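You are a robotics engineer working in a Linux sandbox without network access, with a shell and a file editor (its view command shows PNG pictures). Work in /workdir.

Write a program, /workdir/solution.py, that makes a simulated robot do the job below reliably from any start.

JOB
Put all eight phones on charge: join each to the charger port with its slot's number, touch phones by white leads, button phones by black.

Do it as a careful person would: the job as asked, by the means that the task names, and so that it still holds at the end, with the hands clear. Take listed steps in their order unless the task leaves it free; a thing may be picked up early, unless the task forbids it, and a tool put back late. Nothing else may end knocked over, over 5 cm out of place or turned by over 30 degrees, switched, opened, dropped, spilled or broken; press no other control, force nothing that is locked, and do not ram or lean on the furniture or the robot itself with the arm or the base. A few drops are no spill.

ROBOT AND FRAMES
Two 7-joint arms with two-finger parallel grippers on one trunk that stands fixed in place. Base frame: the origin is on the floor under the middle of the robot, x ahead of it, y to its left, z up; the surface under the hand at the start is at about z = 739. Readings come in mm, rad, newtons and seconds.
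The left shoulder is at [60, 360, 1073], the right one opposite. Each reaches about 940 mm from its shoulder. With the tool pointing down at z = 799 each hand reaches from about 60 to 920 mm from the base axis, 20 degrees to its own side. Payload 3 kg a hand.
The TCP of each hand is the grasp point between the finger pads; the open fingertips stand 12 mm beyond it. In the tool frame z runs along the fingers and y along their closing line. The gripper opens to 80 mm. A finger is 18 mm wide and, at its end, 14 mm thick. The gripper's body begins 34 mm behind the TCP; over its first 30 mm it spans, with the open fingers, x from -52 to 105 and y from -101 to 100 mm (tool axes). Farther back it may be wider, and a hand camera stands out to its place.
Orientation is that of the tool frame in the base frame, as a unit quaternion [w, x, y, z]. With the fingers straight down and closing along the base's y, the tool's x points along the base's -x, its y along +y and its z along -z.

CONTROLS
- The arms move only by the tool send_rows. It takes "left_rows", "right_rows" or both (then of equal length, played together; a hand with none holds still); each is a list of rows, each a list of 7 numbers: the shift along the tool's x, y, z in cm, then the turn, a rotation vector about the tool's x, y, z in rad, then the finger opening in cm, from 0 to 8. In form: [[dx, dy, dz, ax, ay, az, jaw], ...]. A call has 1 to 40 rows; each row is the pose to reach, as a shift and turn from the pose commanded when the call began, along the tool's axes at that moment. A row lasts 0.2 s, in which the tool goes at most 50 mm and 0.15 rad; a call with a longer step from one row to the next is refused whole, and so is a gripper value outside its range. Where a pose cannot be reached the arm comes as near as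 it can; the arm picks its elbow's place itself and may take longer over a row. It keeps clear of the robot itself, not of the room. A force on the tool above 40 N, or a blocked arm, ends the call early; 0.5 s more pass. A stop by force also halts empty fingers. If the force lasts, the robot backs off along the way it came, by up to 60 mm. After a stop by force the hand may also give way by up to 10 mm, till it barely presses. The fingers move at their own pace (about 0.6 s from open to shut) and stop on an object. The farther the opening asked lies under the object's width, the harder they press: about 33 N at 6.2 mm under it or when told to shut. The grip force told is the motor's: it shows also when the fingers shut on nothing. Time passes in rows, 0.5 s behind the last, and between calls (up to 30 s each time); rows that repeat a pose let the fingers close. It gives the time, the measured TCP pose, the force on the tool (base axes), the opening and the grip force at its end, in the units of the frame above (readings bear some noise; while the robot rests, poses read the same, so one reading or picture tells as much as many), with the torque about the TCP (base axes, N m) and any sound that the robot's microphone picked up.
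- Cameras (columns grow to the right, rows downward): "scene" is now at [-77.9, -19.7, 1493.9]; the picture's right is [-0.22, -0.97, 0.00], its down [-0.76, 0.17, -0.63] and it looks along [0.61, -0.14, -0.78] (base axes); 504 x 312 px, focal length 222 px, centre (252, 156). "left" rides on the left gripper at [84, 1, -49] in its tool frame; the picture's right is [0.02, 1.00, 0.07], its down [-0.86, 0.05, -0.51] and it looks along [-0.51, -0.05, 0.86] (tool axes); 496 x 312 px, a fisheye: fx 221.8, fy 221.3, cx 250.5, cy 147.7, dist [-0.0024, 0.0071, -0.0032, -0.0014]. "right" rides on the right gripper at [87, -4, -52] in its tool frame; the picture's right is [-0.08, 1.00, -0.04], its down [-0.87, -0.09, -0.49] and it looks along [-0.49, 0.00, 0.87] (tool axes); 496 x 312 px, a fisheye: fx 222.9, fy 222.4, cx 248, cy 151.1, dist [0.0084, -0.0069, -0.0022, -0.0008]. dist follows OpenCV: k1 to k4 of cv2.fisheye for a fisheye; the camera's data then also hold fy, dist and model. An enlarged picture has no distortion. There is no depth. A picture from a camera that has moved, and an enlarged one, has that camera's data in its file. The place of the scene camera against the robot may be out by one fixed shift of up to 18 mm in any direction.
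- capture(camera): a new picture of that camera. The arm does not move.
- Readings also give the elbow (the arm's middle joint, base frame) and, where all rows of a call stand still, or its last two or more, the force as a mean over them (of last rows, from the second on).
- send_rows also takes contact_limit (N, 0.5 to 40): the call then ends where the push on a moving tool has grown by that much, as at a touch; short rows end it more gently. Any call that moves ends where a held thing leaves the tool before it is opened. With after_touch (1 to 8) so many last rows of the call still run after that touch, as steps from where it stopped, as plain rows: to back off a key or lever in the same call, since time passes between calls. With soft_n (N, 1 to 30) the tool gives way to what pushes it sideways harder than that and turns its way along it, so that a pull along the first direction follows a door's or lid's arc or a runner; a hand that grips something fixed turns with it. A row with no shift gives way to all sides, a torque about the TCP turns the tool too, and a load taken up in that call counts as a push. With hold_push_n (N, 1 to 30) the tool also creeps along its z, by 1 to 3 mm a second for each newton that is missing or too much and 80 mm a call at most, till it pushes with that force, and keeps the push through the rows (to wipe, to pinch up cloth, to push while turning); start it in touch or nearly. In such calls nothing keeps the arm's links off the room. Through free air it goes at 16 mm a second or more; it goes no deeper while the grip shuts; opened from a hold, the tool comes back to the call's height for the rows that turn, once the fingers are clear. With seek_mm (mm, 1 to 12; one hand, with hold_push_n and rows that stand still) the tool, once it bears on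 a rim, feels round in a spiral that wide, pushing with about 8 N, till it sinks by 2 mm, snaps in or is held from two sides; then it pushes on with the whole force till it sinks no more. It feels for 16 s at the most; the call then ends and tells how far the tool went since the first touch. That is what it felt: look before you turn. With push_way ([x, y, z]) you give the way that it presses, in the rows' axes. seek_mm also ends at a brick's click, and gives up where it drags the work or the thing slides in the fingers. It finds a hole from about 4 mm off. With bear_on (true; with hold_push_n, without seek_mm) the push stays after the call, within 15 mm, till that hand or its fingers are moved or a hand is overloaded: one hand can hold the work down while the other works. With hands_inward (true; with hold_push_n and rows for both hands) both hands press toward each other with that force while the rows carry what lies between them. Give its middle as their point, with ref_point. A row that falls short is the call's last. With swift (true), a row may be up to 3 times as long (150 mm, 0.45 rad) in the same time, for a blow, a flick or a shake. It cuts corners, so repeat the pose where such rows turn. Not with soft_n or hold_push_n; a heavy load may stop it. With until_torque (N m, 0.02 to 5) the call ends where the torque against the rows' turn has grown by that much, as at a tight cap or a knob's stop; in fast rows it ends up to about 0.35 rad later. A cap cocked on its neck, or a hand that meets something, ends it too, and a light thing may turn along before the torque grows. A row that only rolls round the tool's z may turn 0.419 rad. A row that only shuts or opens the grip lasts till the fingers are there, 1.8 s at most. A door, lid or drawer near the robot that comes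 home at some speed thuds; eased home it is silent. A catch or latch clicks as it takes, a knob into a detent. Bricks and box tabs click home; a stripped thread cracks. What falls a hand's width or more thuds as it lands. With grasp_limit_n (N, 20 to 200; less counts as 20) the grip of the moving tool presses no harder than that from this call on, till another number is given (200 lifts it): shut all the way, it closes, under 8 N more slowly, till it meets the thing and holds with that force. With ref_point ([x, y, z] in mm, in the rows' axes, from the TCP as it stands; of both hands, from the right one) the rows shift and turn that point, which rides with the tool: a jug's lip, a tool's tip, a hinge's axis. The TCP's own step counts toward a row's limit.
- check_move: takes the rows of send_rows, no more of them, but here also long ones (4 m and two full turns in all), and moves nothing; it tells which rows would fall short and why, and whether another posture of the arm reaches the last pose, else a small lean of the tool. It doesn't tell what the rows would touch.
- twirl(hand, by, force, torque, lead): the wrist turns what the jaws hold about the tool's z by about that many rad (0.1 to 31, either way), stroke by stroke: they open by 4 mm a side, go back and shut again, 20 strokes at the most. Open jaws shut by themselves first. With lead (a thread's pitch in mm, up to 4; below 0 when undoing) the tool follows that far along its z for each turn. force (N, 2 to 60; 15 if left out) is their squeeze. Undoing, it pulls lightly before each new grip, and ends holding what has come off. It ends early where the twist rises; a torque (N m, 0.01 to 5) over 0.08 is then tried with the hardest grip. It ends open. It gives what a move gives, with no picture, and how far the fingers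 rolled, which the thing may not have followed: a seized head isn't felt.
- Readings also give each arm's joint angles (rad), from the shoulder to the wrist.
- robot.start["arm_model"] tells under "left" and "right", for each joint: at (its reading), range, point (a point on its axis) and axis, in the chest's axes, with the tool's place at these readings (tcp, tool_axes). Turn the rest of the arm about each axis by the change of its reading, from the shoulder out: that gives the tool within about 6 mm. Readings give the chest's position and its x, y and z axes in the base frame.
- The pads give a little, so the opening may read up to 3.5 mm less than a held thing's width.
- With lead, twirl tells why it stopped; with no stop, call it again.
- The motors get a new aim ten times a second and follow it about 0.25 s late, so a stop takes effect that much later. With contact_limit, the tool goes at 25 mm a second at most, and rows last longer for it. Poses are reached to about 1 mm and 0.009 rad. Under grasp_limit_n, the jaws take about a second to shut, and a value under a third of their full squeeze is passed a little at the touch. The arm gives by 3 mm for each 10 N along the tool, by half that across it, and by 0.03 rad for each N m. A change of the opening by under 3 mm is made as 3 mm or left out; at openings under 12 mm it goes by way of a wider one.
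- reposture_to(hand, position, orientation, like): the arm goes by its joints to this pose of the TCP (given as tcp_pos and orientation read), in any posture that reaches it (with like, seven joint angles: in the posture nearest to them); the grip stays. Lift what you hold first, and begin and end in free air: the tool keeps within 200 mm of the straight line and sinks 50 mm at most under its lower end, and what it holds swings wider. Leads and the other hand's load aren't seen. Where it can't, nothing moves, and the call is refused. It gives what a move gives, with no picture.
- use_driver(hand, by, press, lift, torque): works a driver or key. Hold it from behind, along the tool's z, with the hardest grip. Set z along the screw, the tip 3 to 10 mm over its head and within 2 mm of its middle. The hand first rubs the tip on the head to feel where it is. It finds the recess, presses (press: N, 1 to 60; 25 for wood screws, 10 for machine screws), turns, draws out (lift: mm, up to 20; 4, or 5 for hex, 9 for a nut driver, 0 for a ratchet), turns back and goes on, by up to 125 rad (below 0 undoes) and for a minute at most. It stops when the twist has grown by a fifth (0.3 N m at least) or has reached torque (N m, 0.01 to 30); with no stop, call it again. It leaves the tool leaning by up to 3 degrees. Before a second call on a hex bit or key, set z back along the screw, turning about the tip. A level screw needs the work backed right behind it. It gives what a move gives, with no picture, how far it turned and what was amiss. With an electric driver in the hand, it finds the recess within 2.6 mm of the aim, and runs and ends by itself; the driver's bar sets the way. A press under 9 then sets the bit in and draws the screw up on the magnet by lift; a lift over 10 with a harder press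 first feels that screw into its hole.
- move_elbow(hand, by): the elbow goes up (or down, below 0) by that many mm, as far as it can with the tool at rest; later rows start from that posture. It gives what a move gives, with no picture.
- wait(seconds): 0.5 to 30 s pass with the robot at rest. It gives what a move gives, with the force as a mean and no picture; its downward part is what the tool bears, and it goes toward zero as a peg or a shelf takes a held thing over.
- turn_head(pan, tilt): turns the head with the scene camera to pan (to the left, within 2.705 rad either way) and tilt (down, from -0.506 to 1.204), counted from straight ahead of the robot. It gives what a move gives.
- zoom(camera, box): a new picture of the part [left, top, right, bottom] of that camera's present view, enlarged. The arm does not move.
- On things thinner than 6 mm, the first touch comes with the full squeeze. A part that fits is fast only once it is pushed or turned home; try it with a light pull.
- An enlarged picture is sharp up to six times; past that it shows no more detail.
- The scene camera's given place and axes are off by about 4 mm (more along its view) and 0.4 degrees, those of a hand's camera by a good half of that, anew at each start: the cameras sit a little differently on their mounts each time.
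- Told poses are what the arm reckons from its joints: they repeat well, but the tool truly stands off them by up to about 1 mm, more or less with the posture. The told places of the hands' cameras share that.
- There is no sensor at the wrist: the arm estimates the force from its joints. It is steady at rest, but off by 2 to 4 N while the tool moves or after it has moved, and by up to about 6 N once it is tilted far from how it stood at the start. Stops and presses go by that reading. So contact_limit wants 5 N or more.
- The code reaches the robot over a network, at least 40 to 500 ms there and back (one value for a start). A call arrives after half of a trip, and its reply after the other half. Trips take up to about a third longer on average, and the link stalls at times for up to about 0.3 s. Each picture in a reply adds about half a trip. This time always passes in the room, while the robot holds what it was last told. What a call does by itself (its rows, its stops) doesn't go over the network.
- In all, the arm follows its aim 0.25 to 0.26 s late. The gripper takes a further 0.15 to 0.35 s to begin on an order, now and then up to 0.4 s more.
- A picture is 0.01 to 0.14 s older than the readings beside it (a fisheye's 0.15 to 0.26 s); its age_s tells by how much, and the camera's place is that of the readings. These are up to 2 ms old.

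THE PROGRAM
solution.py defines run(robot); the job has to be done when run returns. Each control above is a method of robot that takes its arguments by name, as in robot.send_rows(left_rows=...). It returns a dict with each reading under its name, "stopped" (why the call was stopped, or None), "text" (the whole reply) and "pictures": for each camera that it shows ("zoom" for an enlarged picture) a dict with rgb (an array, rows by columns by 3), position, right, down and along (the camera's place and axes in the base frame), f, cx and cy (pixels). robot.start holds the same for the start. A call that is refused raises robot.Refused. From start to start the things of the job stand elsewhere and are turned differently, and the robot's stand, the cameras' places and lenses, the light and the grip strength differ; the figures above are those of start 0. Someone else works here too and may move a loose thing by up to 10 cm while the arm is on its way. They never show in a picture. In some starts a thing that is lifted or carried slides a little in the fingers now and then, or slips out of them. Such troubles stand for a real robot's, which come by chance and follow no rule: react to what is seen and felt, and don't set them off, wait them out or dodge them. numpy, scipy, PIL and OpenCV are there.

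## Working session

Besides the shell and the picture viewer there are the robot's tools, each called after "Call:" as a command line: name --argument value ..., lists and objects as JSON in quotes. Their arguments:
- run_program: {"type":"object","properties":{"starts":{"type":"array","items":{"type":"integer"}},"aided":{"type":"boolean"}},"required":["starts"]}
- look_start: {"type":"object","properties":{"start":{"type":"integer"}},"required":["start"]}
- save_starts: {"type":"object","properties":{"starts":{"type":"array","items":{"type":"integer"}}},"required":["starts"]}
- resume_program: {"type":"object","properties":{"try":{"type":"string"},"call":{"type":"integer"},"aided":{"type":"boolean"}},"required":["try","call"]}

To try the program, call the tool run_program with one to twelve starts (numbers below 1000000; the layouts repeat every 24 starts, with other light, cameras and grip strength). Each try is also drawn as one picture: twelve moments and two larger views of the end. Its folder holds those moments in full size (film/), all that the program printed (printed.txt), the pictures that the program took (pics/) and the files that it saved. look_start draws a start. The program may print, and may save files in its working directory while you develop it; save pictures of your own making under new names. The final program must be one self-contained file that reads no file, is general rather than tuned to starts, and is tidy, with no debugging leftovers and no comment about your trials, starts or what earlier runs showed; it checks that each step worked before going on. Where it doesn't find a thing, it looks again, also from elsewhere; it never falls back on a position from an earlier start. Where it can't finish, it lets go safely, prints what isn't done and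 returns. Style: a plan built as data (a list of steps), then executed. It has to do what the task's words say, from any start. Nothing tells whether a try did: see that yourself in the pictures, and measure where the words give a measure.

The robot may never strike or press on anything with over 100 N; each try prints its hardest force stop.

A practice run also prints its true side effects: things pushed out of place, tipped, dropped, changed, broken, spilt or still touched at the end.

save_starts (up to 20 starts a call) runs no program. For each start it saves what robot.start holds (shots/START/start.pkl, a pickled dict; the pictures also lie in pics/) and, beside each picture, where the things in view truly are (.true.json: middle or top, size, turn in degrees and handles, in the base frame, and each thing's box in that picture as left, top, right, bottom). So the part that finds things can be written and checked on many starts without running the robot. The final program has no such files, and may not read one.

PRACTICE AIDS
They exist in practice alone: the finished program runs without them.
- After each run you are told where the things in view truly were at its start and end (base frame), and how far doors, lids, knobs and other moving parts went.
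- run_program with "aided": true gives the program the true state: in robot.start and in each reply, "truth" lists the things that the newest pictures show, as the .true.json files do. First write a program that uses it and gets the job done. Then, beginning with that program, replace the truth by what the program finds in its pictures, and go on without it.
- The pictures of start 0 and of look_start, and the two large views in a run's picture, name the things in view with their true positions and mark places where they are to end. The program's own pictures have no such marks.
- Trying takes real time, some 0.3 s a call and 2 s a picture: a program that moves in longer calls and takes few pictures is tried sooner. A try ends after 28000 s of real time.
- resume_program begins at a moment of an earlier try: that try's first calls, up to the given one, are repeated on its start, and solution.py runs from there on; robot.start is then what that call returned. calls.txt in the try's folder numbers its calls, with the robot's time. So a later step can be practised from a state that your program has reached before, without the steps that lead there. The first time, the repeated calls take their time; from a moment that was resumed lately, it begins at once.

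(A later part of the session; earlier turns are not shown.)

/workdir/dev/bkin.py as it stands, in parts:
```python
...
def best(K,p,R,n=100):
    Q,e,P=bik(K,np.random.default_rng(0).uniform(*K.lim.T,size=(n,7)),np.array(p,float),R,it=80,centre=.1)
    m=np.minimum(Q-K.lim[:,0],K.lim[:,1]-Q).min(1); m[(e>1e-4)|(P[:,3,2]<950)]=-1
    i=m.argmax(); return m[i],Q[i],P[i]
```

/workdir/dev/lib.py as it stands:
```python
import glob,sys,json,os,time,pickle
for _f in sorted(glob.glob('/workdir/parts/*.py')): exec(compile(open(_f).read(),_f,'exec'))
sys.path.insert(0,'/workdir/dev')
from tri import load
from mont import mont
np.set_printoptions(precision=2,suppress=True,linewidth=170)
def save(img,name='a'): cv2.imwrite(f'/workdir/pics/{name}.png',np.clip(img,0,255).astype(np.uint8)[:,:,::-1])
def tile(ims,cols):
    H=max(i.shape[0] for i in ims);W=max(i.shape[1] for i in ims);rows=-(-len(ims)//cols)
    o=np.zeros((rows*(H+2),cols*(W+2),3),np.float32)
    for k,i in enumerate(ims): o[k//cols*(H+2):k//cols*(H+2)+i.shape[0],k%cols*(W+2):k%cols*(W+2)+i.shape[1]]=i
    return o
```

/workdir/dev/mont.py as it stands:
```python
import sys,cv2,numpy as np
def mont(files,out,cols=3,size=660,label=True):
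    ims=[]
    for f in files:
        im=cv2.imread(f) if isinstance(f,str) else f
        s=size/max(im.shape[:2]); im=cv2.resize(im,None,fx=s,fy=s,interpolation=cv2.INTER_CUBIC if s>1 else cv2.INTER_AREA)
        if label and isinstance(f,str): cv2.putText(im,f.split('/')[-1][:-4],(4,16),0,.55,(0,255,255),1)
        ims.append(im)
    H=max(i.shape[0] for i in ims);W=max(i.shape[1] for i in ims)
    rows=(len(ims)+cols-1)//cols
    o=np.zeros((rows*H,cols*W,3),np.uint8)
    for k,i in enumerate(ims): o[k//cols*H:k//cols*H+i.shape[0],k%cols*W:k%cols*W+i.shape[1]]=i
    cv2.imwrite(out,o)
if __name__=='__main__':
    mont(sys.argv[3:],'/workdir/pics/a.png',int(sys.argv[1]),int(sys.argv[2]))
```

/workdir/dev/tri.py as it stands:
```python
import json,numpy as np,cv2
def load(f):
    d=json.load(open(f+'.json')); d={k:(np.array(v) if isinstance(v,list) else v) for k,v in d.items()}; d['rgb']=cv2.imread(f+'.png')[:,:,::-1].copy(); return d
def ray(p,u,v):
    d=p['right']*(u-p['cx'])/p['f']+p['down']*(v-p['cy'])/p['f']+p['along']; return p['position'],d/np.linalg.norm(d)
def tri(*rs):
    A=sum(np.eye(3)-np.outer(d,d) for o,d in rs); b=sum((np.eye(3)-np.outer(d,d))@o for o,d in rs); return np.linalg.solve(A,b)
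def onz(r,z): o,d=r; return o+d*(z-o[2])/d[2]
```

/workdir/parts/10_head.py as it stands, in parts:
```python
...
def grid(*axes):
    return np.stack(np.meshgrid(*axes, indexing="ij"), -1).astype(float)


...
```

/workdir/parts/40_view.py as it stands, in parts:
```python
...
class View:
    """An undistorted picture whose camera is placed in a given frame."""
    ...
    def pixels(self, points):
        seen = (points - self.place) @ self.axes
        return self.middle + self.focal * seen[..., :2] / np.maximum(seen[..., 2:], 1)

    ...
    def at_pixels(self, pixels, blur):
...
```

Call:
run_program --starts '[1,2,3,4,5,6,7,8,9,10,11,12]'

```text
start 1: the program ran to its end; ended at 64 s after 53 calls; force stops 0; side effects: none; picture: runs/012_start1/film.png
truly, at the start (base frame, mm): charging lead middle [444.0, 23.0, 751.0]; charger plug middle [474.0, -92.0, 752.0], turned -158.0 degrees; phone plug middle [513.0, -51.0, 752.0], turned -161.0 degrees; charging lead middle [627.0, 1.0, 750.0]; phone plug middle [700.0, -80.0, 752.0], turned -149.0 degrees; charging lead middle [526.0, -615.0, 750.0]; charger plug middle [498.0, -508.0, 752.0], turned 4.0 degrees; phone plug middle [540.0, -506.0, 752.0], turned 4.0 degrees; charging lead middle [678.0, -606.0, 750.0]; charger plug middle [644.0, -501.0, 752.0], turned 7.0 degrees; phone plug middle [686.0, -497.0, 752.0], turned 7.0 degrees; charging lead middle [324.0, -30.0, 750.0]; charger plug middle [293.0, -136.0, 752.0], turned 175.0 degrees; phone plug middle [335.0, -142.0, 753.0], turned 175.0 degrees; charging lead middle [416.0, 43.0, 751.0]; charger plug middle [387.0, -63.0, 752.0], turned 172.0 degrees
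truly, at the end (base frame, mm): charging lead middle [444.0, 23.0, 751.0]; charger plug middle [474.0, -92.0, 752.0], turned -158.0 degrees; phone plug middle [513.0, -51.0, 752.0], turned -161.0 degrees; charging lead middle [627.0, 1.0, 750.0]; charger plug middle [665.0, -103.0, 752.0], turned -149.0 degrees; phone plug middle [700.0, -80.0, 752.0], turned -149.0 degrees; charging lead middle [526.0, -615.0, 750.0]; charger plug middle [498.0, -508.0, 752.0], turned 4.0 degrees; phone plug middle [540.0, -506.0, 752.0], turned 4.0 degrees; charging lead middle [678.0, -606.0, 750.0]; charger plug middle [644.0, -501.0, 752.0], turned 7.0 degrees; phone plug middle [686.0, -497.0, 752.0], turned 7.0 degrees; charging lead middle [324.0, -30.0, 750.0]; charger plug middle [293.0, -136.0, 752.0], turned 175.0 degrees; phone plug middle [335.0, -142.0, 753.0], turned 175.0 degrees; charging lead middle [416.0, 43.0, 751.0]

start 2: the program ran to its end; ended at 65 s after 55 calls; force stops 0; side effects: none; picture: runs/012_start2/film.png
truly, at the start (base frame, mm): charging lead middle [497.0, 367.0, 745.0]; charger plug middle [460.0, 262.0, 747.0], turned 171.0 degrees; phone plug middle [501.0, 257.0, 747.0], turned 171.0 degrees; charging lead middle [619.0, 374.0, 745.0]; charger plug middle [572.0, 273.0, 747.0], turned 166.0 degrees; phone plug middle [613.0, 265.0, 747.0], turned 166.0 degrees; charging lead middle [529.0, -320.0, 745.0]; charger plug middle [520.0, -210.0, 747.0], turned -6.0 degrees; phone plug middle [562.0, -216.0, 747.0], turned -6.0 degrees; charging lead middle [765.0, -154.0, 745.0]; charger plug middle [707.0, -66.0, 747.0], turned 33.0 degrees; phone plug middle [743.0, -44.0, 747.0], turned 33.0 degrees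; charging lead middle [311.0, 308.0, 745.0]; charger plug middle [299.0, 198.0, 747.0], turned -175.0 degrees; phone plug middle [341.0, 199.0, 748.0], turned -175.0 degrees; charging lead middle [376.0, 310.0, 745.0]
truly, at the end (base frame, mm): charging lead middle [497.0, 367.0, 745.0]; charger plug middle [460.0, 262.0, 747.0], turned 171.0 degrees; phone plug middle [501.0, 257.0, 747.0], turned 171.0 degrees; charging lead middle [619.0, 374.0, 745.0]; charger plug middle [572.0, 273.0, 747.0], turned 166.0 degrees; phone plug middle [613.0, 265.0, 747.0], turned 166.0 degrees; charging lead middle [529.0, -320.0, 745.0]; charger plug middle [520.0, -210.0, 747.0], turned -6.0 degrees; phone plug middle [562.0, -216.0, 747.0], turned -6.0 degrees; charging lead middle [765.0, -154.0, 745.0]; charger plug middle [707.0, -66.0, 747.0], turned 33.0 degrees; phone plug middle [743.0, -44.0, 747.0], turned 33.0 degrees; charging lead middle [311.0, 308.0, 745.0]; charger plug middle [299.0, 198.0, 747.0], turned -175.0 degrees; phone plug middle [341.0, 199.0, 748.0], turned -175.0 degrees; charging lead middle [376.0, 310.0, 745.0]

start 3: the program ran to its end; ended at 79 s after 56 calls; force stops 0; side effects: none; picture: runs/012_start3/film.png
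truly, at the start (base frame, mm): charging lead middle [568.0, 219.0, 740.0]; charger plug middle [548.0, 110.0, 742.0], turned -179.0 degrees; phone plug middle [590.0, 112.0, 742.0], turned -179.0 degrees; charging lead middle [700.0, 258.0, 740.0]; charger plug middle [633.0, 169.0, 742.0], turned 154.0 degrees; phone plug middle [672.0, 152.0, 742.0], turned 154.0 degrees; charging lead middle [560.0, -445.0, 740.0]; charger plug middle [533.0, -343.0, 742.0], turned 2.0 degrees; phone plug middle [569.0, -333.0, 742.0], turned 0.0 degrees; charging lead middle [755.0, -395.0, 740.0]; charger plug middle [708.0, -295.0, 742.0], turned 14.0 degrees; phone plug middle [749.0, -286.0, 742.0], turned 14.0 degrees; charging lead middle [405.0, 166.0, 740.0]; charger plug middle [399.0, 56.0, 742.0], turned -172.0 degrees; phone plug middle [441.0, 59.0, 742.0], turned -172.0 degrees; charging lead middle [508.0, 285.0, 740.0]
truly, at the end (base frame, mm): charging lead middle [568.0, 219.0, 740.0]; charger plug middle [548.0, 110.0, 742.0], turned -179.0 degrees; phone plug middle [590.0, 112.0, 742.0], turned -179.0 degrees; charging lead middle [700.0, 258.0, 740.0]; charger plug middle [633.0, 169.0, 742.0], turned 154.0 degrees; phone plug middle [672.0, 152.0, 742.0], turned 154.0 degrees; charging lead middle [560.0, -445.0, 740.0]; charger plug middle [533.0, -343.0, 742.0], turned 2.0 degrees; phone plug middle [569.0, -333.0, 742.0], turned 0.0 degrees; charging lead middle [755.0, -395.0, 740.0]; charger plug middle [708.0, -295.0, 742.0], turned 14.0 degrees; phone plug middle [749.0, -286.0, 742.0], turned 14.0 degrees; charging lead middle [405.0, 166.0, 740.0]; charger plug middle [399.0, 56.0, 742.0], turned -172.0 degrees; phone plug middle [441.0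, 59.0, 742.0], turned -172.0 degrees; charging lead middle [508.0, 285.0, 740.0]

start 4: the program ran to its end; ended at 60 s after 52 calls; force stops 0; side effects: none; picture: runs/012_start4/film.png
truly, at the start (base frame, mm): charging lead middle [615.0, 222.0, 752.0]; charger plug middle [603.0, 113.0, 754.0], turned -175.0 degrees; phone plug middle [645.0, 117.0, 753.0], turned -175.0 degrees; charging lead middle [732.0, 190.0, 752.0]; charger plug middle [737.0, 79.0, 754.0], turned -166.0 degrees; phone plug middle [778.0, 90.0, 753.0], turned -166.0 degrees; charging lead middle [540.0, -476.0, 752.0]; charger plug middle [543.0, -365.0, 754.0], turned -13.0 degrees; phone plug middle [584.0, -376.0, 753.0], turned -13.0 degrees; charging lead middle [743.0, -417.0, 752.0]; charging lead middle [432.0, 185.0, 752.0]; charger plug middle [414.0, 75.0, 754.0], turned -178.0 degrees; phone plug middle [457.0, 74.0, 754.0], turned -178.0 degrees; charging lead middle [537.0, 157.0, 752.0]; charger plug middle [522.0, 47.0, 754.0], turned -177.0 degrees; phone plug middle [564.0, 47.0, 754.0], turned -177.0 degrees
truly, at the end (base frame, mm): charging lead middle [615.0, 222.0, 752.0]; charger plug middle [603.0, 113.0, 754.0], turned -175.0 degrees; phone plug middle [645.0, 117.0, 753.0], turned -175.0 degrees; charging lead middle [732.0, 190.0, 752.0]; charger plug middle [737.0, 79.0, 754.0], turned -166.0 degrees; phone plug middle [778.0, 90.0, 753.0], turned -166.0 degrees; charging lead middle [540.0, -476.0, 752.0]; charger plug middle [543.0, -365.0, 754.0], turned -13.0 degrees; phone plug middle [584.0, -376.0, 753.0], turned -13.0 degrees; charging lead middle [743.0, -417.0, 752.0]; phone plug middle [782.0, -315.0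, 753.0], turned -10.0 degrees; charging lead middle [432.0, 185.0, 752.0]; charger plug middle [414.0, 75.0, 754.0], turned -178.0 degrees; phone plug middle [457.0, 74.0, 754.0], turned -178.0 degrees; charging lead middle [537.0, 157.0, 752.0]; charger plug middle [522.0, 47.0, 754.0], turned -177.0 degrees

start 5: the program ran to its end; ended at 69 s after 57 calls; force stops 0; side effects: none; picture: runs/012_start5/film.png
truly, at the start (base frame, mm): charging lead middle [508.0, 172.0, 742.0]; charger plug middle [473.0, 67.0, 744.0], turned 173.0 degrees; phone plug middle [515.0, 63.0, 744.0], turned 173.0 degrees; charging lead middle [719.0, 45.0, 742.0]; phone plug middle [697.0, -64.0, 744.0], turned 152.0 degrees; charging lead middle [440.0, -542.0, 742.0]; charger plug middle [437.0, -431.0, 744.0], turned -9.0 degrees; phone plug middle [478.0, -439.0, 744.0], turned -9.0 degrees; charging lead middle [621.0, -499.0, 742.0]; charger plug middle [592.0, -392.0, 744.0], turned 4.0 degrees; phone plug middle [634.0, -391.0, 744.0], turned 4.0 degrees; charging lead middle [358.0, 123.0, 742.0]; charger plug middle [327.0, 17.0, 744.0], turned 174.0 degrees; phone plug middle [368.0, 10.0, 745.0], turned 174.0 degrees; charging lead middle [413.0, 234.0, 742.0]; charger plug middle [425.0, 124.0, 744.0], turned -163.0 degrees
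truly, at the end (base frame, mm): charging lead middle [508.0, 172.0, 742.0]; charger plug middle [473.0, 67.0, 744.0], turned 173.0 degrees; phone plug middle [515.0, 63.0, 744.0], turned 173.0 degrees; charging lead middle [719.0, 45.0, 742.0]; charger plug middle [659.0, -46.0, 744.0], turned 152.0 degrees; phone plug middle [697.0, -64.0, 744.0], turned 152.0 degrees; charging lead middle [440.0, -542.0, 742.0]; charger plug middle [437.0, -431.0, 744.0], turned -9.0 degrees; phone plug middle [478.0, -439.0, 744.0], turned -9.0 degrees; charging lead middle [621.0, -499.0, 742.0]; charger plug middle [592.0, -392.0, 744.0], turned 4.0 degrees; phone plug middle [634.0, -391.0, 744.0], turned 4.0 degrees; charging lead middle [358.0, 123.0, 742.0]; charger plug middle [327.0, 17.0, 744.0], turned 174.0 degrees; phone plug middle [368.0, 10.0, 745.0], turned 174.0 degrees; charging lead middle [413.0, 234.0, 742.0]

start 6: the program ran to its end; ended at 88 s after 56 calls; force stops 0; side effects: none; picture: runs/012_start6/film.png
truly, at the start (base frame, mm): charging lead middle [554.0, 267.0, 751.0]; charger plug middle [516.0, 163.0, 753.0], turned 171.0 degrees; phone plug middle [558.0, 158.0, 752.0], turned 171.0 degrees; charging lead middle [698.0, 140.0, 751.0]; phone plug middle [729.0, 35.0, 752.0], turned -174.0 degrees; charging lead middle [525.0, -428.0, 751.0]; charger plug middle [495.0, -321.0, 753.0], turned 5.0 degrees; phone plug middle [537.0, -319.0, 752.0], turned 5.0 degrees; charging lead middle [718.0, -437.0, 751.0]; charger plug middle [696.0, -329.0, 753.0], turned 0.0 degrees; phone plug middle [738.0, -330.0, 752.0], turned 0.0 degrees; charging lead middle [405.0, 196.0, 751.0]; charger plug middle [385.0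, 91.0, 753.0], turned 172.0 degrees; phone plug middle [427.0, 82.0, 753.0], turned 172.0 degrees; charging lead middle [475.0, 289.0, 751.0]; charger plug middle [435.0, 186.0, 753.0], turned 170.0 degrees
truly, at the end (base frame, mm): charging lead middle [554.0, 267.0, 751.0]; charger plug middle [516.0, 163.0, 753.0], turned 171.0 degrees; phone plug middle [558.0, 158.0, 752.0], turned 171.0 degrees; charging lead middle [698.0, 140.0, 751.0]; charger plug middle [688.0, 30.0, 753.0], turned -174.0 degrees; phone plug middle [729.0, 35.0, 752.0], turned -174.0 degrees; charging lead middle [525.0, -428.0, 751.0]; charger plug middle [495.0, -321.0, 753.0], turned 5.0 degrees; phone plug middle [537.0, -319.0, 752.0], turned 5.0 degrees; charging lead middle [718.0, -437.0, 751.0]; charger plug middle [696.0, -329.0, 753.0], turned 0.0 degrees; phone plug middle [738.0, -330.0, 752.0], turned 0.0 degrees; charging lead middle [405.0, 196.0, 751.0]; charger plug middle [385.0, 91.0, 753.0], turned 172.0 degrees; phone plug middle [427.0, 82.0, 753.0], turned 172.0 degrees; charging lead middle [475.0, 289.0, 751.0]

start 7: the program ran to its end; ended at 72 s after 56 calls; force stops 0; side effects: none; picture: runs/012_start7/film.png
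truly, at the start (base frame, mm): charging lead middle [546.0, 241.0, 736.0]; charger plug middle [507.0, 137.0, 739.0], turned 170.0 degrees; phone plug middle [548.0, 131.0, 738.0], turned 170.0 degrees; charging lead middle [652.0, 233.0, 736.0]; charger plug middle [634.0, 124.0, 739.0], turned -178.0 degrees; phone plug middle [676.0, 126.0, 738.0], turned -178.0 degrees; charging lead middle [467.0, -419.0, 736.0]; charger plug middle [454.0, -309.0, 739.0], turned -4.0 degrees; phone plug middle [496.0, -314.0, 738.0], turned -4.0 degrees; charging lead middle [551.0, -505.0, 736.0]; charger plug middle [523.0, -398.0, 739.0], turned 4.0 degrees; phone plug middle [565.0, -396.0, 738.0], turned 4.0 degrees; charging lead middle [384.0, 295.0, 737.0]; charger plug middle [353.0, 198.0, 739.0], turned 168.0 degrees; phone plug middle [394.0, 187.0, 739.0], turned 168.0 degrees; charging lead middle [393.0, 108.0, 737.0]
truly, at the end (base frame, mm): charging lead middle [546.0, 241.0, 736.0]; charger plug middle [507.0, 137.0, 739.0], turned 170.0 degrees; phone plug middle [548.0, 131.0, 738.0], turned 170.0 degrees; charging lead middle [652.0, 233.0, 736.0]; charger plug middle [634.0, 124.0, 739.0], turned -178.0 degrees; phone plug middle [676.0, 126.0, 738.0], turned -178.0 degrees; charging lead middle [467.0, -419.0, 736.0]; charger plug middle [454.0, -309.0, 739.0], turned -4.0 degrees; phone plug middle [496.0, -314.0, 738.0], turned -4.0 degrees; charging lead middle [551.0, -505.0, 736.0]; charger plug middle [523.0, -398.0, 739.0], turned 4.0 degrees; phone plug middle [565.0, -396.0, 738.0], turned 4.0 degrees; charging lead middle [384.0, 295.0, 737.0]; charger plug middle [353.0, 198.0, 739.0], turned 168.0 degrees; phone plug middle [394.0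, 187.0, 739.0], turned 168.0 degrees; charging lead middle [393.0, 108.0, 737.0]

start 8: the program ran to its end; ended at 63 s after 55 calls; force stops 0; side effects: none; picture: runs/012_start8/film.png
truly, at the start (base frame, mm): charging lead middle [523.0, 267.0, 747.0]; charger plug middle [487.0, 162.0, 750.0], turned 172.0 degrees; phone plug middle [529.0, 158.0, 749.0], turned 172.0 degrees; charging lead middle [704.0, 299.0, 747.0]; charger plug middle [642.0, 212.0, 750.0], turned 147.0 degrees; phone plug middle [678.0, 190.0, 749.0], turned 147.0 degrees; charging lead middle [546.0, -364.0, 747.0]; charger plug middle [498.0, -265.0, 750.0], turned 15.0 degrees; phone plug middle [539.0, -255.0, 749.0], turned 15.0 degrees; charging lead middle [747.0, -250.0, 750.0]; charger plug middle [694.0, -165.0, 750.0], turned 39.0 degrees; phone plug middle [727.0, -140.0, 749.0], turned 39.0 degrees; charging lead middle [284.0, 187.0, 746.0]; charger plug middle [320.0, 82.0, 750.0], turned -150.0 degrees; phone plug middle [357.0, 101.0, 750.0], turned -150.0 degrees; charging lead middle [358.0, 274.0, 748.0]
truly, at the end (base frame, mm): charging lead middle [523.0, 267.0, 747.0]; charger plug middle [487.0, 162.0, 750.0], turned 172.0 degrees; phone plug middle [529.0, 158.0, 749.0], turned 172.0 degrees; charging lead middle [704.0, 299.0, 747.0]; charger plug middle [642.0, 212.0, 750.0], turned 147.0 degrees; phone plug middle [678.0, 190.0, 749.0], turned 147.0 degrees; charging lead middle [546.0, -364.0, 747.0]; charger plug middle [498.0, -265.0, 750.0], turned 15.0 degrees; phone plug middle [539.0, -255.0, 749.0], turned 15.0 degrees; charging lead middle [747.0, -250.0, 750.0]; charger plug middle [694.0, -165.0, 750.0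], turned 39.0 degrees; phone plug middle [727.0, -140.0, 749.0], turned 39.0 degrees; charging lead middle [284.0, 187.0, 746.0]; charger plug middle [320.0, 82.0, 750.0], turned -150.0 degrees; phone plug middle [357.0, 101.0, 750.0], turned -150.0 degrees; charging lead middle [358.0, 274.0, 748.0]

start 9: the program ran to its end; ended at 88 s after 57 calls; force stops 0; side effects: none; picture: runs/012_start9/film.png
truly, at the start (base frame, mm): charging lead middle [513.0, 236.0, 747.0]; charger plug middle [500.0, 126.0, 749.0], turned -176.0 degrees; phone plug middle [542.0, 130.0, 748.0], turned -176.0 degrees; charging lead middle [661.0, 292.0, 747.0]; charger plug middle [632.0, 185.0, 749.0], turned 176.0 degrees; phone plug middle [674.0, 183.0, 748.0], turned 176.0 degrees; charging lead middle [537.0, -406.0, 747.0]; charger plug middle [535.0, -295.0, 749.0], turned -10.0 degrees; phone plug middle [576.0, -304.0, 748.0], turned -10.0 degrees; charging lead middle [780.0, -397.0, 747.0]; charger plug middle [722.0, -307.0, 749.0], turned 29.0 degrees; phone plug middle [759.0, -287.0, 748.0], turned 29.0 degrees; charging lead middle [331.0, 132.0, 747.0]; charger plug middle [322.0, 21.0, 749.0], turned -174.0 degrees; phone plug middle [364.0, 23.0, 749.0], turned -174.0 degrees; charging lead middle [382.0, 196.0, 747.0]
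truly, at the end (base frame, mm): charging lead middle [513.0, 236.0, 747.0]; charger plug middle [500.0, 126.0, 749.0], turned -176.0 degrees; phone plug middle [542.0, 130.0, 748.0], turned -176.0 degrees; charging lead middle [661.0, 292.0, 747.0]; charger plug middle [632.0, 185.0, 749.0], turned 176.0 degrees; phone plug middle [674.0, 183.0, 748.0], turned 176.0 degrees; charging lead middle [537.0, -406.0, 747.0]; charger plug middle [535.0, -295.0, 749.0], turned -10.0 degrees; phone plug middle [576.0, -304.0, 748.0], turned -10.0 degrees; charging lead middle [780.0, -397.0, 747.0]; charger plug middle [722.0, -307.0, 749.0], turned 29.0 degrees; phone plug middle [759.0, -287.0, 748.0], turned 29.0 degrees; charging lead middle [331.0, 132.0, 747.0]; charger plug middle [322.0, 21.0, 749.0], turned -174.0 degrees; phone plug middle [364.0, 23.0, 749.0], turned -174.0 degrees; charging lead middle [382.0, 196.0, 747.0]

start 10: the program ran to its end; ended at 87 s after 55 calls; force stops 0; side effects: none; picture: runs/012_start10/film.png
truly, at the start (base frame, mm): charging lead middle [529.0, 305.0, 740.0]; charger plug middle [502.0, 197.0, 742.0], turned 177.0 degrees; phone plug middle [544.0, 196.0, 741.0], turned 177.0 degrees; charging lead middle [756.0, 160.0, 740.0]; phone plug middle [751.0, 48.0, 741.0], turned 152.0 degrees; charging lead middle [558.0, -411.0, 740.0]; charger plug middle [549.0, -299.0, 742.0], turned 3.0 degrees; phone plug middle [569.0, -308.0, 741.0], turned 1.0 degrees; charging lead middle [630.0, -384.0, 740.0]; charger plug middle [614.0, -274.0, 742.0], turned -2.0 degrees; phone plug middle [656.0, -277.0, 741.0], turned -2.0 degrees; charging lead middle [376.0, 297.0, 741.0]; charger plug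 middle [335.0, 192.0, 742.0], turned 172.0 degrees; phone plug middle [376.0, 186.0, 742.0], turned 169.0 degrees; charging lead middle [385.0, 200.0, 740.0]; charger plug middle [378.0, 84.0, 742.0], turned -171.0 degrees
truly, at the end (base frame, mm): charging lead middle [529.0, 305.0, 740.0]; charger plug middle [502.0, 197.0, 742.0], turned 177.0 degrees; phone plug middle [544.0, 196.0, 741.0], turned 177.0 degrees; charging lead middle [756.0, 160.0, 740.0]; charger plug middle [713.0, 66.0, 742.0], turned 152.0 degrees; phone plug middle [751.0, 48.0, 741.0], turned 152.0 degrees; charging lead middle [558.0, -411.0, 740.0]; charger plug middle [549.0, -299.0, 742.0], turned 3.0 degrees; phone plug middle [569.0, -308.0, 741.0], turned 1.0 degrees; charging lead middle [630.0, -384.0, 740.0]; charger plug middle [614.0, -274.0, 742.0], turned -2.0 degrees; phone plug middle [656.0, -277.0, 741.0], turned -2.0 degrees; charging lead middle [376.0, 297.0, 741.0]; charger plug middle [335.0, 192.0, 742.0], turned 172.0 degrees; phone plug middle [376.0, 186.0, 742.0], turned 169.0 degrees; charging lead middle [385.0, 200.0, 740.0]

start 11: the program ran to its end; ended at 75 s after 56 calls; force stops 0; side effects: none; picture: runs/012_start11/film.png
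truly, at the start (base frame, mm): charging lead middle [545.0, 282.0, 741.0]; charger plug middle [532.0, 172.0, 743.0], turned -176.0 degrees; phone plug middle [574.0, 177.0, 743.0], turned -176.0 degrees; charging lead middle [772.0, 296.0, 741.0]; charger plug middle [731.0, 200.0, 743.0], turned 155.0 degrees; phone plug middle [770.0, 184.0, 743.0], turned 155.0 degrees; charging lead middle [635.0, -436.0, 741.0]; charger plug middle [590.0, -335.0, 743.0], turned 13.0 degrees; phone plug middle [632.0, -326.0, 743.0], turned 13.0 degrees; charging lead middle [740.0, -403.0, 741.0]; charger plug middle [749.0, -293.0, 743.0], turned -15.0 degrees; phone plug middle [789.0, -305.0, 743.0], turned -15.0 degrees; charging lead middle [401.0, 183.0, 741.0]; charger plug middle [366.0, 76.0, 743.0], turned 173.0 degrees; phone plug middle [408.0, 71.0, 743.0], turned 173.0 degrees; charging lead middle [463.0, 229.0, 741.0]
truly, at the end (base frame, mm): charging lead middle [545.0, 282.0, 741.0]; charger plug middle [532.0, 172.0, 743.0], turned -176.0 degrees; phone plug middle [574.0, 177.0, 743.0], turned -176.0 degrees; charging lead middle [772.0, 296.0, 741.0]; charger plug middle [731.0, 200.0, 743.0], turned 155.0 degrees; phone plug middle [770.0, 184.0, 743.0], turned 155.0 degrees; charging lead middle [635.0, -436.0, 741.0]; charger plug middle [590.0, -335.0, 743.0], turned 13.0 degrees; phone plug middle [632.0, -326.0, 743.0], turned 13.0 degrees; charging lead middle [740.0, -403.0, 741.0]; charger plug middle [749.0, -293.0, 743.0], turned -15.0 degrees; phone plug middle [789.0, -305.0, 743.0], turned -15.0 degrees; charging lead middle [401.0, 183.0, 741.0]; charger plug middle [366.0, 76.0, 743.0], turned 173.0 degrees; phone plug middle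 [408.0, 71.0, 743.0], turned 173.0 degrees; charging lead middle [463.0, 229.0, 741.0]

start 12: the program ran to its end; ended at 60 s after 52 calls; force stops 0; side effects: none; picture: runs/012_start12/film.png
truly, at the start (base frame, mm): charging lead middle [577.0, 214.0, 736.0]; charger plug middle [547.0, 107.0, 739.0], turned 175.0 degrees; phone plug middle [589.0, 105.0, 738.0], turned 175.0 degrees; charging lead middle [742.0, 192.0, 736.0]; charger plug middle [705.0, 88.0, 739.0], turned 171.0 degrees; phone plug middle [746.0, 82.0, 738.0], turned 171.0 degrees; charging lead middle [500.0, -434.0, 736.0]; charger plug middle [507.0, -324.0, 739.0], turned -15.0 degrees; phone plug middle [548.0, -336.0, 738.0], turned -15.0 degrees; charging lead middle [687.0, -367.0, 736.0]; phone plug middle [738.0, -271.0, 738.0], turned -17.0 degrees; charging lead middle [438.0, 195.0, 737.0]; charger plug middle [387.0, 97.0, 739.0], turned 163.0 degrees; phone plug middle [426.0, 82.0, 739.0], turned 163.0 degrees; charging lead middle [509.0, 245.0, 737.0]; charger plug middle [460.0, 146.0, 739.0], turned 165.0 degrees
truly, at the end (base frame, mm): charging lead middle [577.0, 214.0, 736.0]; charger plug middle [547.0, 107.0, 739.0], turned 175.0 degrees; phone plug middle [589.0, 105.0, 738.0], turned 175.0 degrees; charging lead middle [742.0, 192.0, 736.0]; charger plug middle [705.0, 88.0, 739.0], turned 171.0 degrees; phone plug middle [746.0, 82.0, 738.0], turned 171.0 degrees; charging lead middle [500.0, -434.0, 736.0]; charger plug middle [507.0, -324.0, 739.0], turned -15.0 degrees; phone plug middle [548.0, -336.0, 738.0], turned -15.0 degrees; charging lead middle [687.0, -367.0, 736.0]; charger plug middle [698.0, -257.0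, 739.0], turned -17.0 degrees; phone plug middle [738.0, -271.0, 738.0], turned -17.0 degrees; charging lead middle [438.0, 195.0, 737.0]; charger plug middle [387.0, 97.0, 739.0], turned 163.0 degrees; phone plug middle [426.0, 82.0, 739.0], turned 163.0 degrees; charging lead middle [509.0, 245.0, 737.0]
```

```bash
cd /workdir; for s in 1 2 3 4 5 6 7 8 9 10 11 12; do grep -v "park True" runs/012_start$s/log.txt | cut -c1-190; done; ls runs/012_start1/pics | tail -3; python3 -c "
import pickle;print(pickle.load(open('runs/012_start1/frames.pkl','rb'))['left'][2])"
```

```text
[21 24s] calibrated right 55 0.10 7 [-3.08 -2.86 -5.66 -1.38 -1.79 -3.32 -3.48  0.72  0.68  1.33] [ 6.66 18.74  0.89] [ 450.08 -282.73  748.34] 0.06
[44 51s] calibrated left 41 0.09 2 [ -0.11  -2.35 -13.38  -0.7   -0.6   -3.82   2.86   0.69  -1.08   0.38] [0.52 0.63 0.99] [ 451.14 -284.16  746.62] 0.06
[20 23s] calibrated right 58 0.14 2 [ 1.06  4.42 -1.72 -3.56  2.82 -0.16 -0.11 -0.01  0.63  2.95] [1.4  0.92 0.76] [462.79   5.61 743.28] 0.11
[46 53s] calibrated left 62 0.16 7 [  1.56  -2.65 -11.22   2.93  -2.11  -1.31   5.48   0.18   1.38  -2.37] [0.68 1.61 1.49] [461.77   2.52 742.78] 0.12
[20 27s] calibrated right 58 0.07 7 [ 1.19 -2.25 -9.85  0.76 -0.72 -0.69  2.46  1.33 -0.74 -0.38] [0.3  0.16 0.81] [504.65 -77.48 738.15] -0.07
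[47 64s] calibrated left 54 0.05 2 [ 3.48 -1.98 -6.27  0.33 -1.23  1.44  0.71 -0.51  0.12  0.34] [0.81 0.57 1.93] [504.96 -77.23 738.73] -0.07
[20 23s] calibrated right 60 0.08 2 [-0.15  0.65 -4.47  1.13  1.4  -0.5   1.43  0.59  0.72 -0.84] [0.21 0.28 0.47] [ 531.17 -160.89  749.53] -0.07
[43 48s] calibrated left 41 0.08 0 [-0.38 -0.09 -5.41 -2.56  0.43 -2.27 -1.22 -0.37 -1.6   2.11] [0.69 0.8  0.99] [ 531.03 -159.61  748.59] -0.08
[20 24s] calibrated right 57 0.08 2 [-1.95 -0.94  0.53 -0.3   1.08 -0.37 -2.41  0.77 -0.97  1.01] [0.24 0.39 0.73] [ 426.79 -153.86  739.53] -0.11
[48 57s] calibrated left 61 0.09 0 [-1.79  2.68 -2.31 -2.05  0.59 -2.19  0.03 -0.41 -0.66 -0.26] [0.28 0.51 0.47] [ 426.85 -154.1   739.69] -0.10
[20 30s] calibrated right 53 0.06 1 [ 0.02 -0.35 -2.37  0.66 -0.78 -0.77 -3.18 -0.54  0.85 -0.78] [0.43 0.22 0.35] [469.46 -76.7  748.63] -0.04
[47 72s] calibrated left 58 0.06 2 [ 1.01  0.12 -5.29 -0.46 -0.81 -1.3  -0.07 -0.03 -0.04  0.07] [0.19 0.4  0.31] [470.47 -76.28 748.71] -0.05
[20 24s] calibrated right 58 0.08 1 [ 3.19 -2.38 -8.03  2.74  0.41  0.9  -0.76  0.08 -0.21 -1.59] [0.45 0.26 0.45] [ 444.27 -111.94  733.97] -0.10
[47 59s] calibrated left 62 0.08 0 [-3.23 -1.11 -1.4  -1.86 -2.54 -0.67 -7.03  1.02 -0.29  0.25] [0.4  0.79 0.72] [ 444.27 -110.57  734.6 ] -0.10
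[20 23s] calibrated right 52 0.15 1 [-1.46 -1.43 -2.65  3.59  1.64 -2.42 -5.21 -0.61 -0.33 -2.29] [0.72 0.56 1.78] [463.54 -41.43 748.35] 0.01
[46 51s] calibrated left 53 0.09 0 [ 2.27  1.67  0.86  0.9   0.51  1.47 -2.18 -0.21  1.02 -1.17] [0.44 0.74 0.9 ] [463.2  -42.32 745.86] 0.01
[20 30s] calibrated right 58 0.07 0 [ 2.14  0.05 -3.94 -0.51  0.89  0.46  3.01  0.78 -1.22  0.9 ] [0.31 0.37 0.37] [482.01 -78.04 744.06] 0.09
[48 72s] calibrated left 61 0.06 0 [-2.28 -2.61 -0.13 -0.47 -1.95 -1.46 -4.19  0.43 -0.38  1.54] [0.08 0.29 0.27] [481.66 -78.74 744.87] 0.09
[20 31s] calibrated right 60 0.06 0 [ 2.98  2.3  -1.21 -0.31  3.49  1.61 -1.51 -0.59  0.57  0.21] [0.3  0.3  0.29] [480.9  -52.83 737.79] 0.03
[46 71s] calibrated left 60 0.07 2 [  0.91   0.39 -10.74   1.93   1.21  -2.99   4.19  -0.35  -1.23  -1.81] [0.25 0.3  0.55] [480.76 -52.79 737.26] 0.02
[20 26s] calibrated right 60 0.17 0 [ 1.23  0.1   0.08  1.36 -0.35  2.06 -1.47  1.43  1.14 -1.01] [0.87 1.17 1.49] [531.67 -71.7  739.08] 0.11
[47 62s] calibrated left 60 0.12 0 [ 4.17 -4.33 -5.57  1.72 -2.17  0.53  1.87 -1.13 -0.64 -1.25] [0.71 0.62 1.86] [532.44 -70.05 739.43] 0.11
[20 22s] calibrated right 58 0.13 0 [ 1.57 -0.77 -5.17  0.8   0.92  1.27  1.76  0.38 -0.27  0.1 ] [0.42 0.42 1.22] [ 496.31 -128.83  733.83] -0.11
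[43 47s] calibrated left 42 0.19 2 [ 0.96  3.18 -9.3  -0.85  0.01 -1.4   7.49  0.97 -0.24  0.27] [1.23 1.26 1.87] [ 495.49 -130.79  732.7 ] -0.11
058_zoom.png
059_zoom.json
059_zoom.png
[47, 48, 49, 50, 51]
```

```bash
cd /workdir && cat >> dev/lib.py <<'EOF'
def picof(run,call):
    calls=[l.split() for l in open(f'{run}/calls.txt')]
    z=[int(c[0]) for c in calls if len(c)>3 and c[3]=='zoom']
    files=sorted(glob.glob(f'{run}/pics/*_zoom.png'),key=lambda f:int(os.path.basename(f).split('_')[0]))
    z=z[len(z)-len(files):]
    return load(files[z.index(call)][:-4])
EOF
cat > /tmp/t.py <<'EOF'
exec(open('/workdir/dev/lib.py').read())
MAP=grid(np.arange(-230,330),np.arange(-500,500),[4])[:,:,0]
def chart(views):
    image=np.zeros(MAP.shape,np.float32);best=np.zeros(MAP.shape[:2])
    for v in views:
        px=v.pixels(MAP); m=np.minimum(px,v.size-1-px).min(-1)
        w=np.clip(m/30,0,1)*v.focal**4
        image+=v.at_pixels(px,.7)*w[...,None]/1e9;best+=w/1e9
    return image/(best[...,None]+1e-9)
ims=[]
for s in (1,3,5,8,10,11):
    run=f'runs/012_start{s}';d=pickle.load(open(run+'/frames.pkl','rb'))
    c={n:chart([View(picof(run,k),d[n][0],d[n][1]) for k in d[n][2]]) for n in d}
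    im=np.where(MAP[...,1:2]>0,c['left'],c['right'])
    ims.append(im[::-1,::-1])
save(tile(ims,2))
EOF
python3 /tmp/t.py
```

```text
(no output)
```

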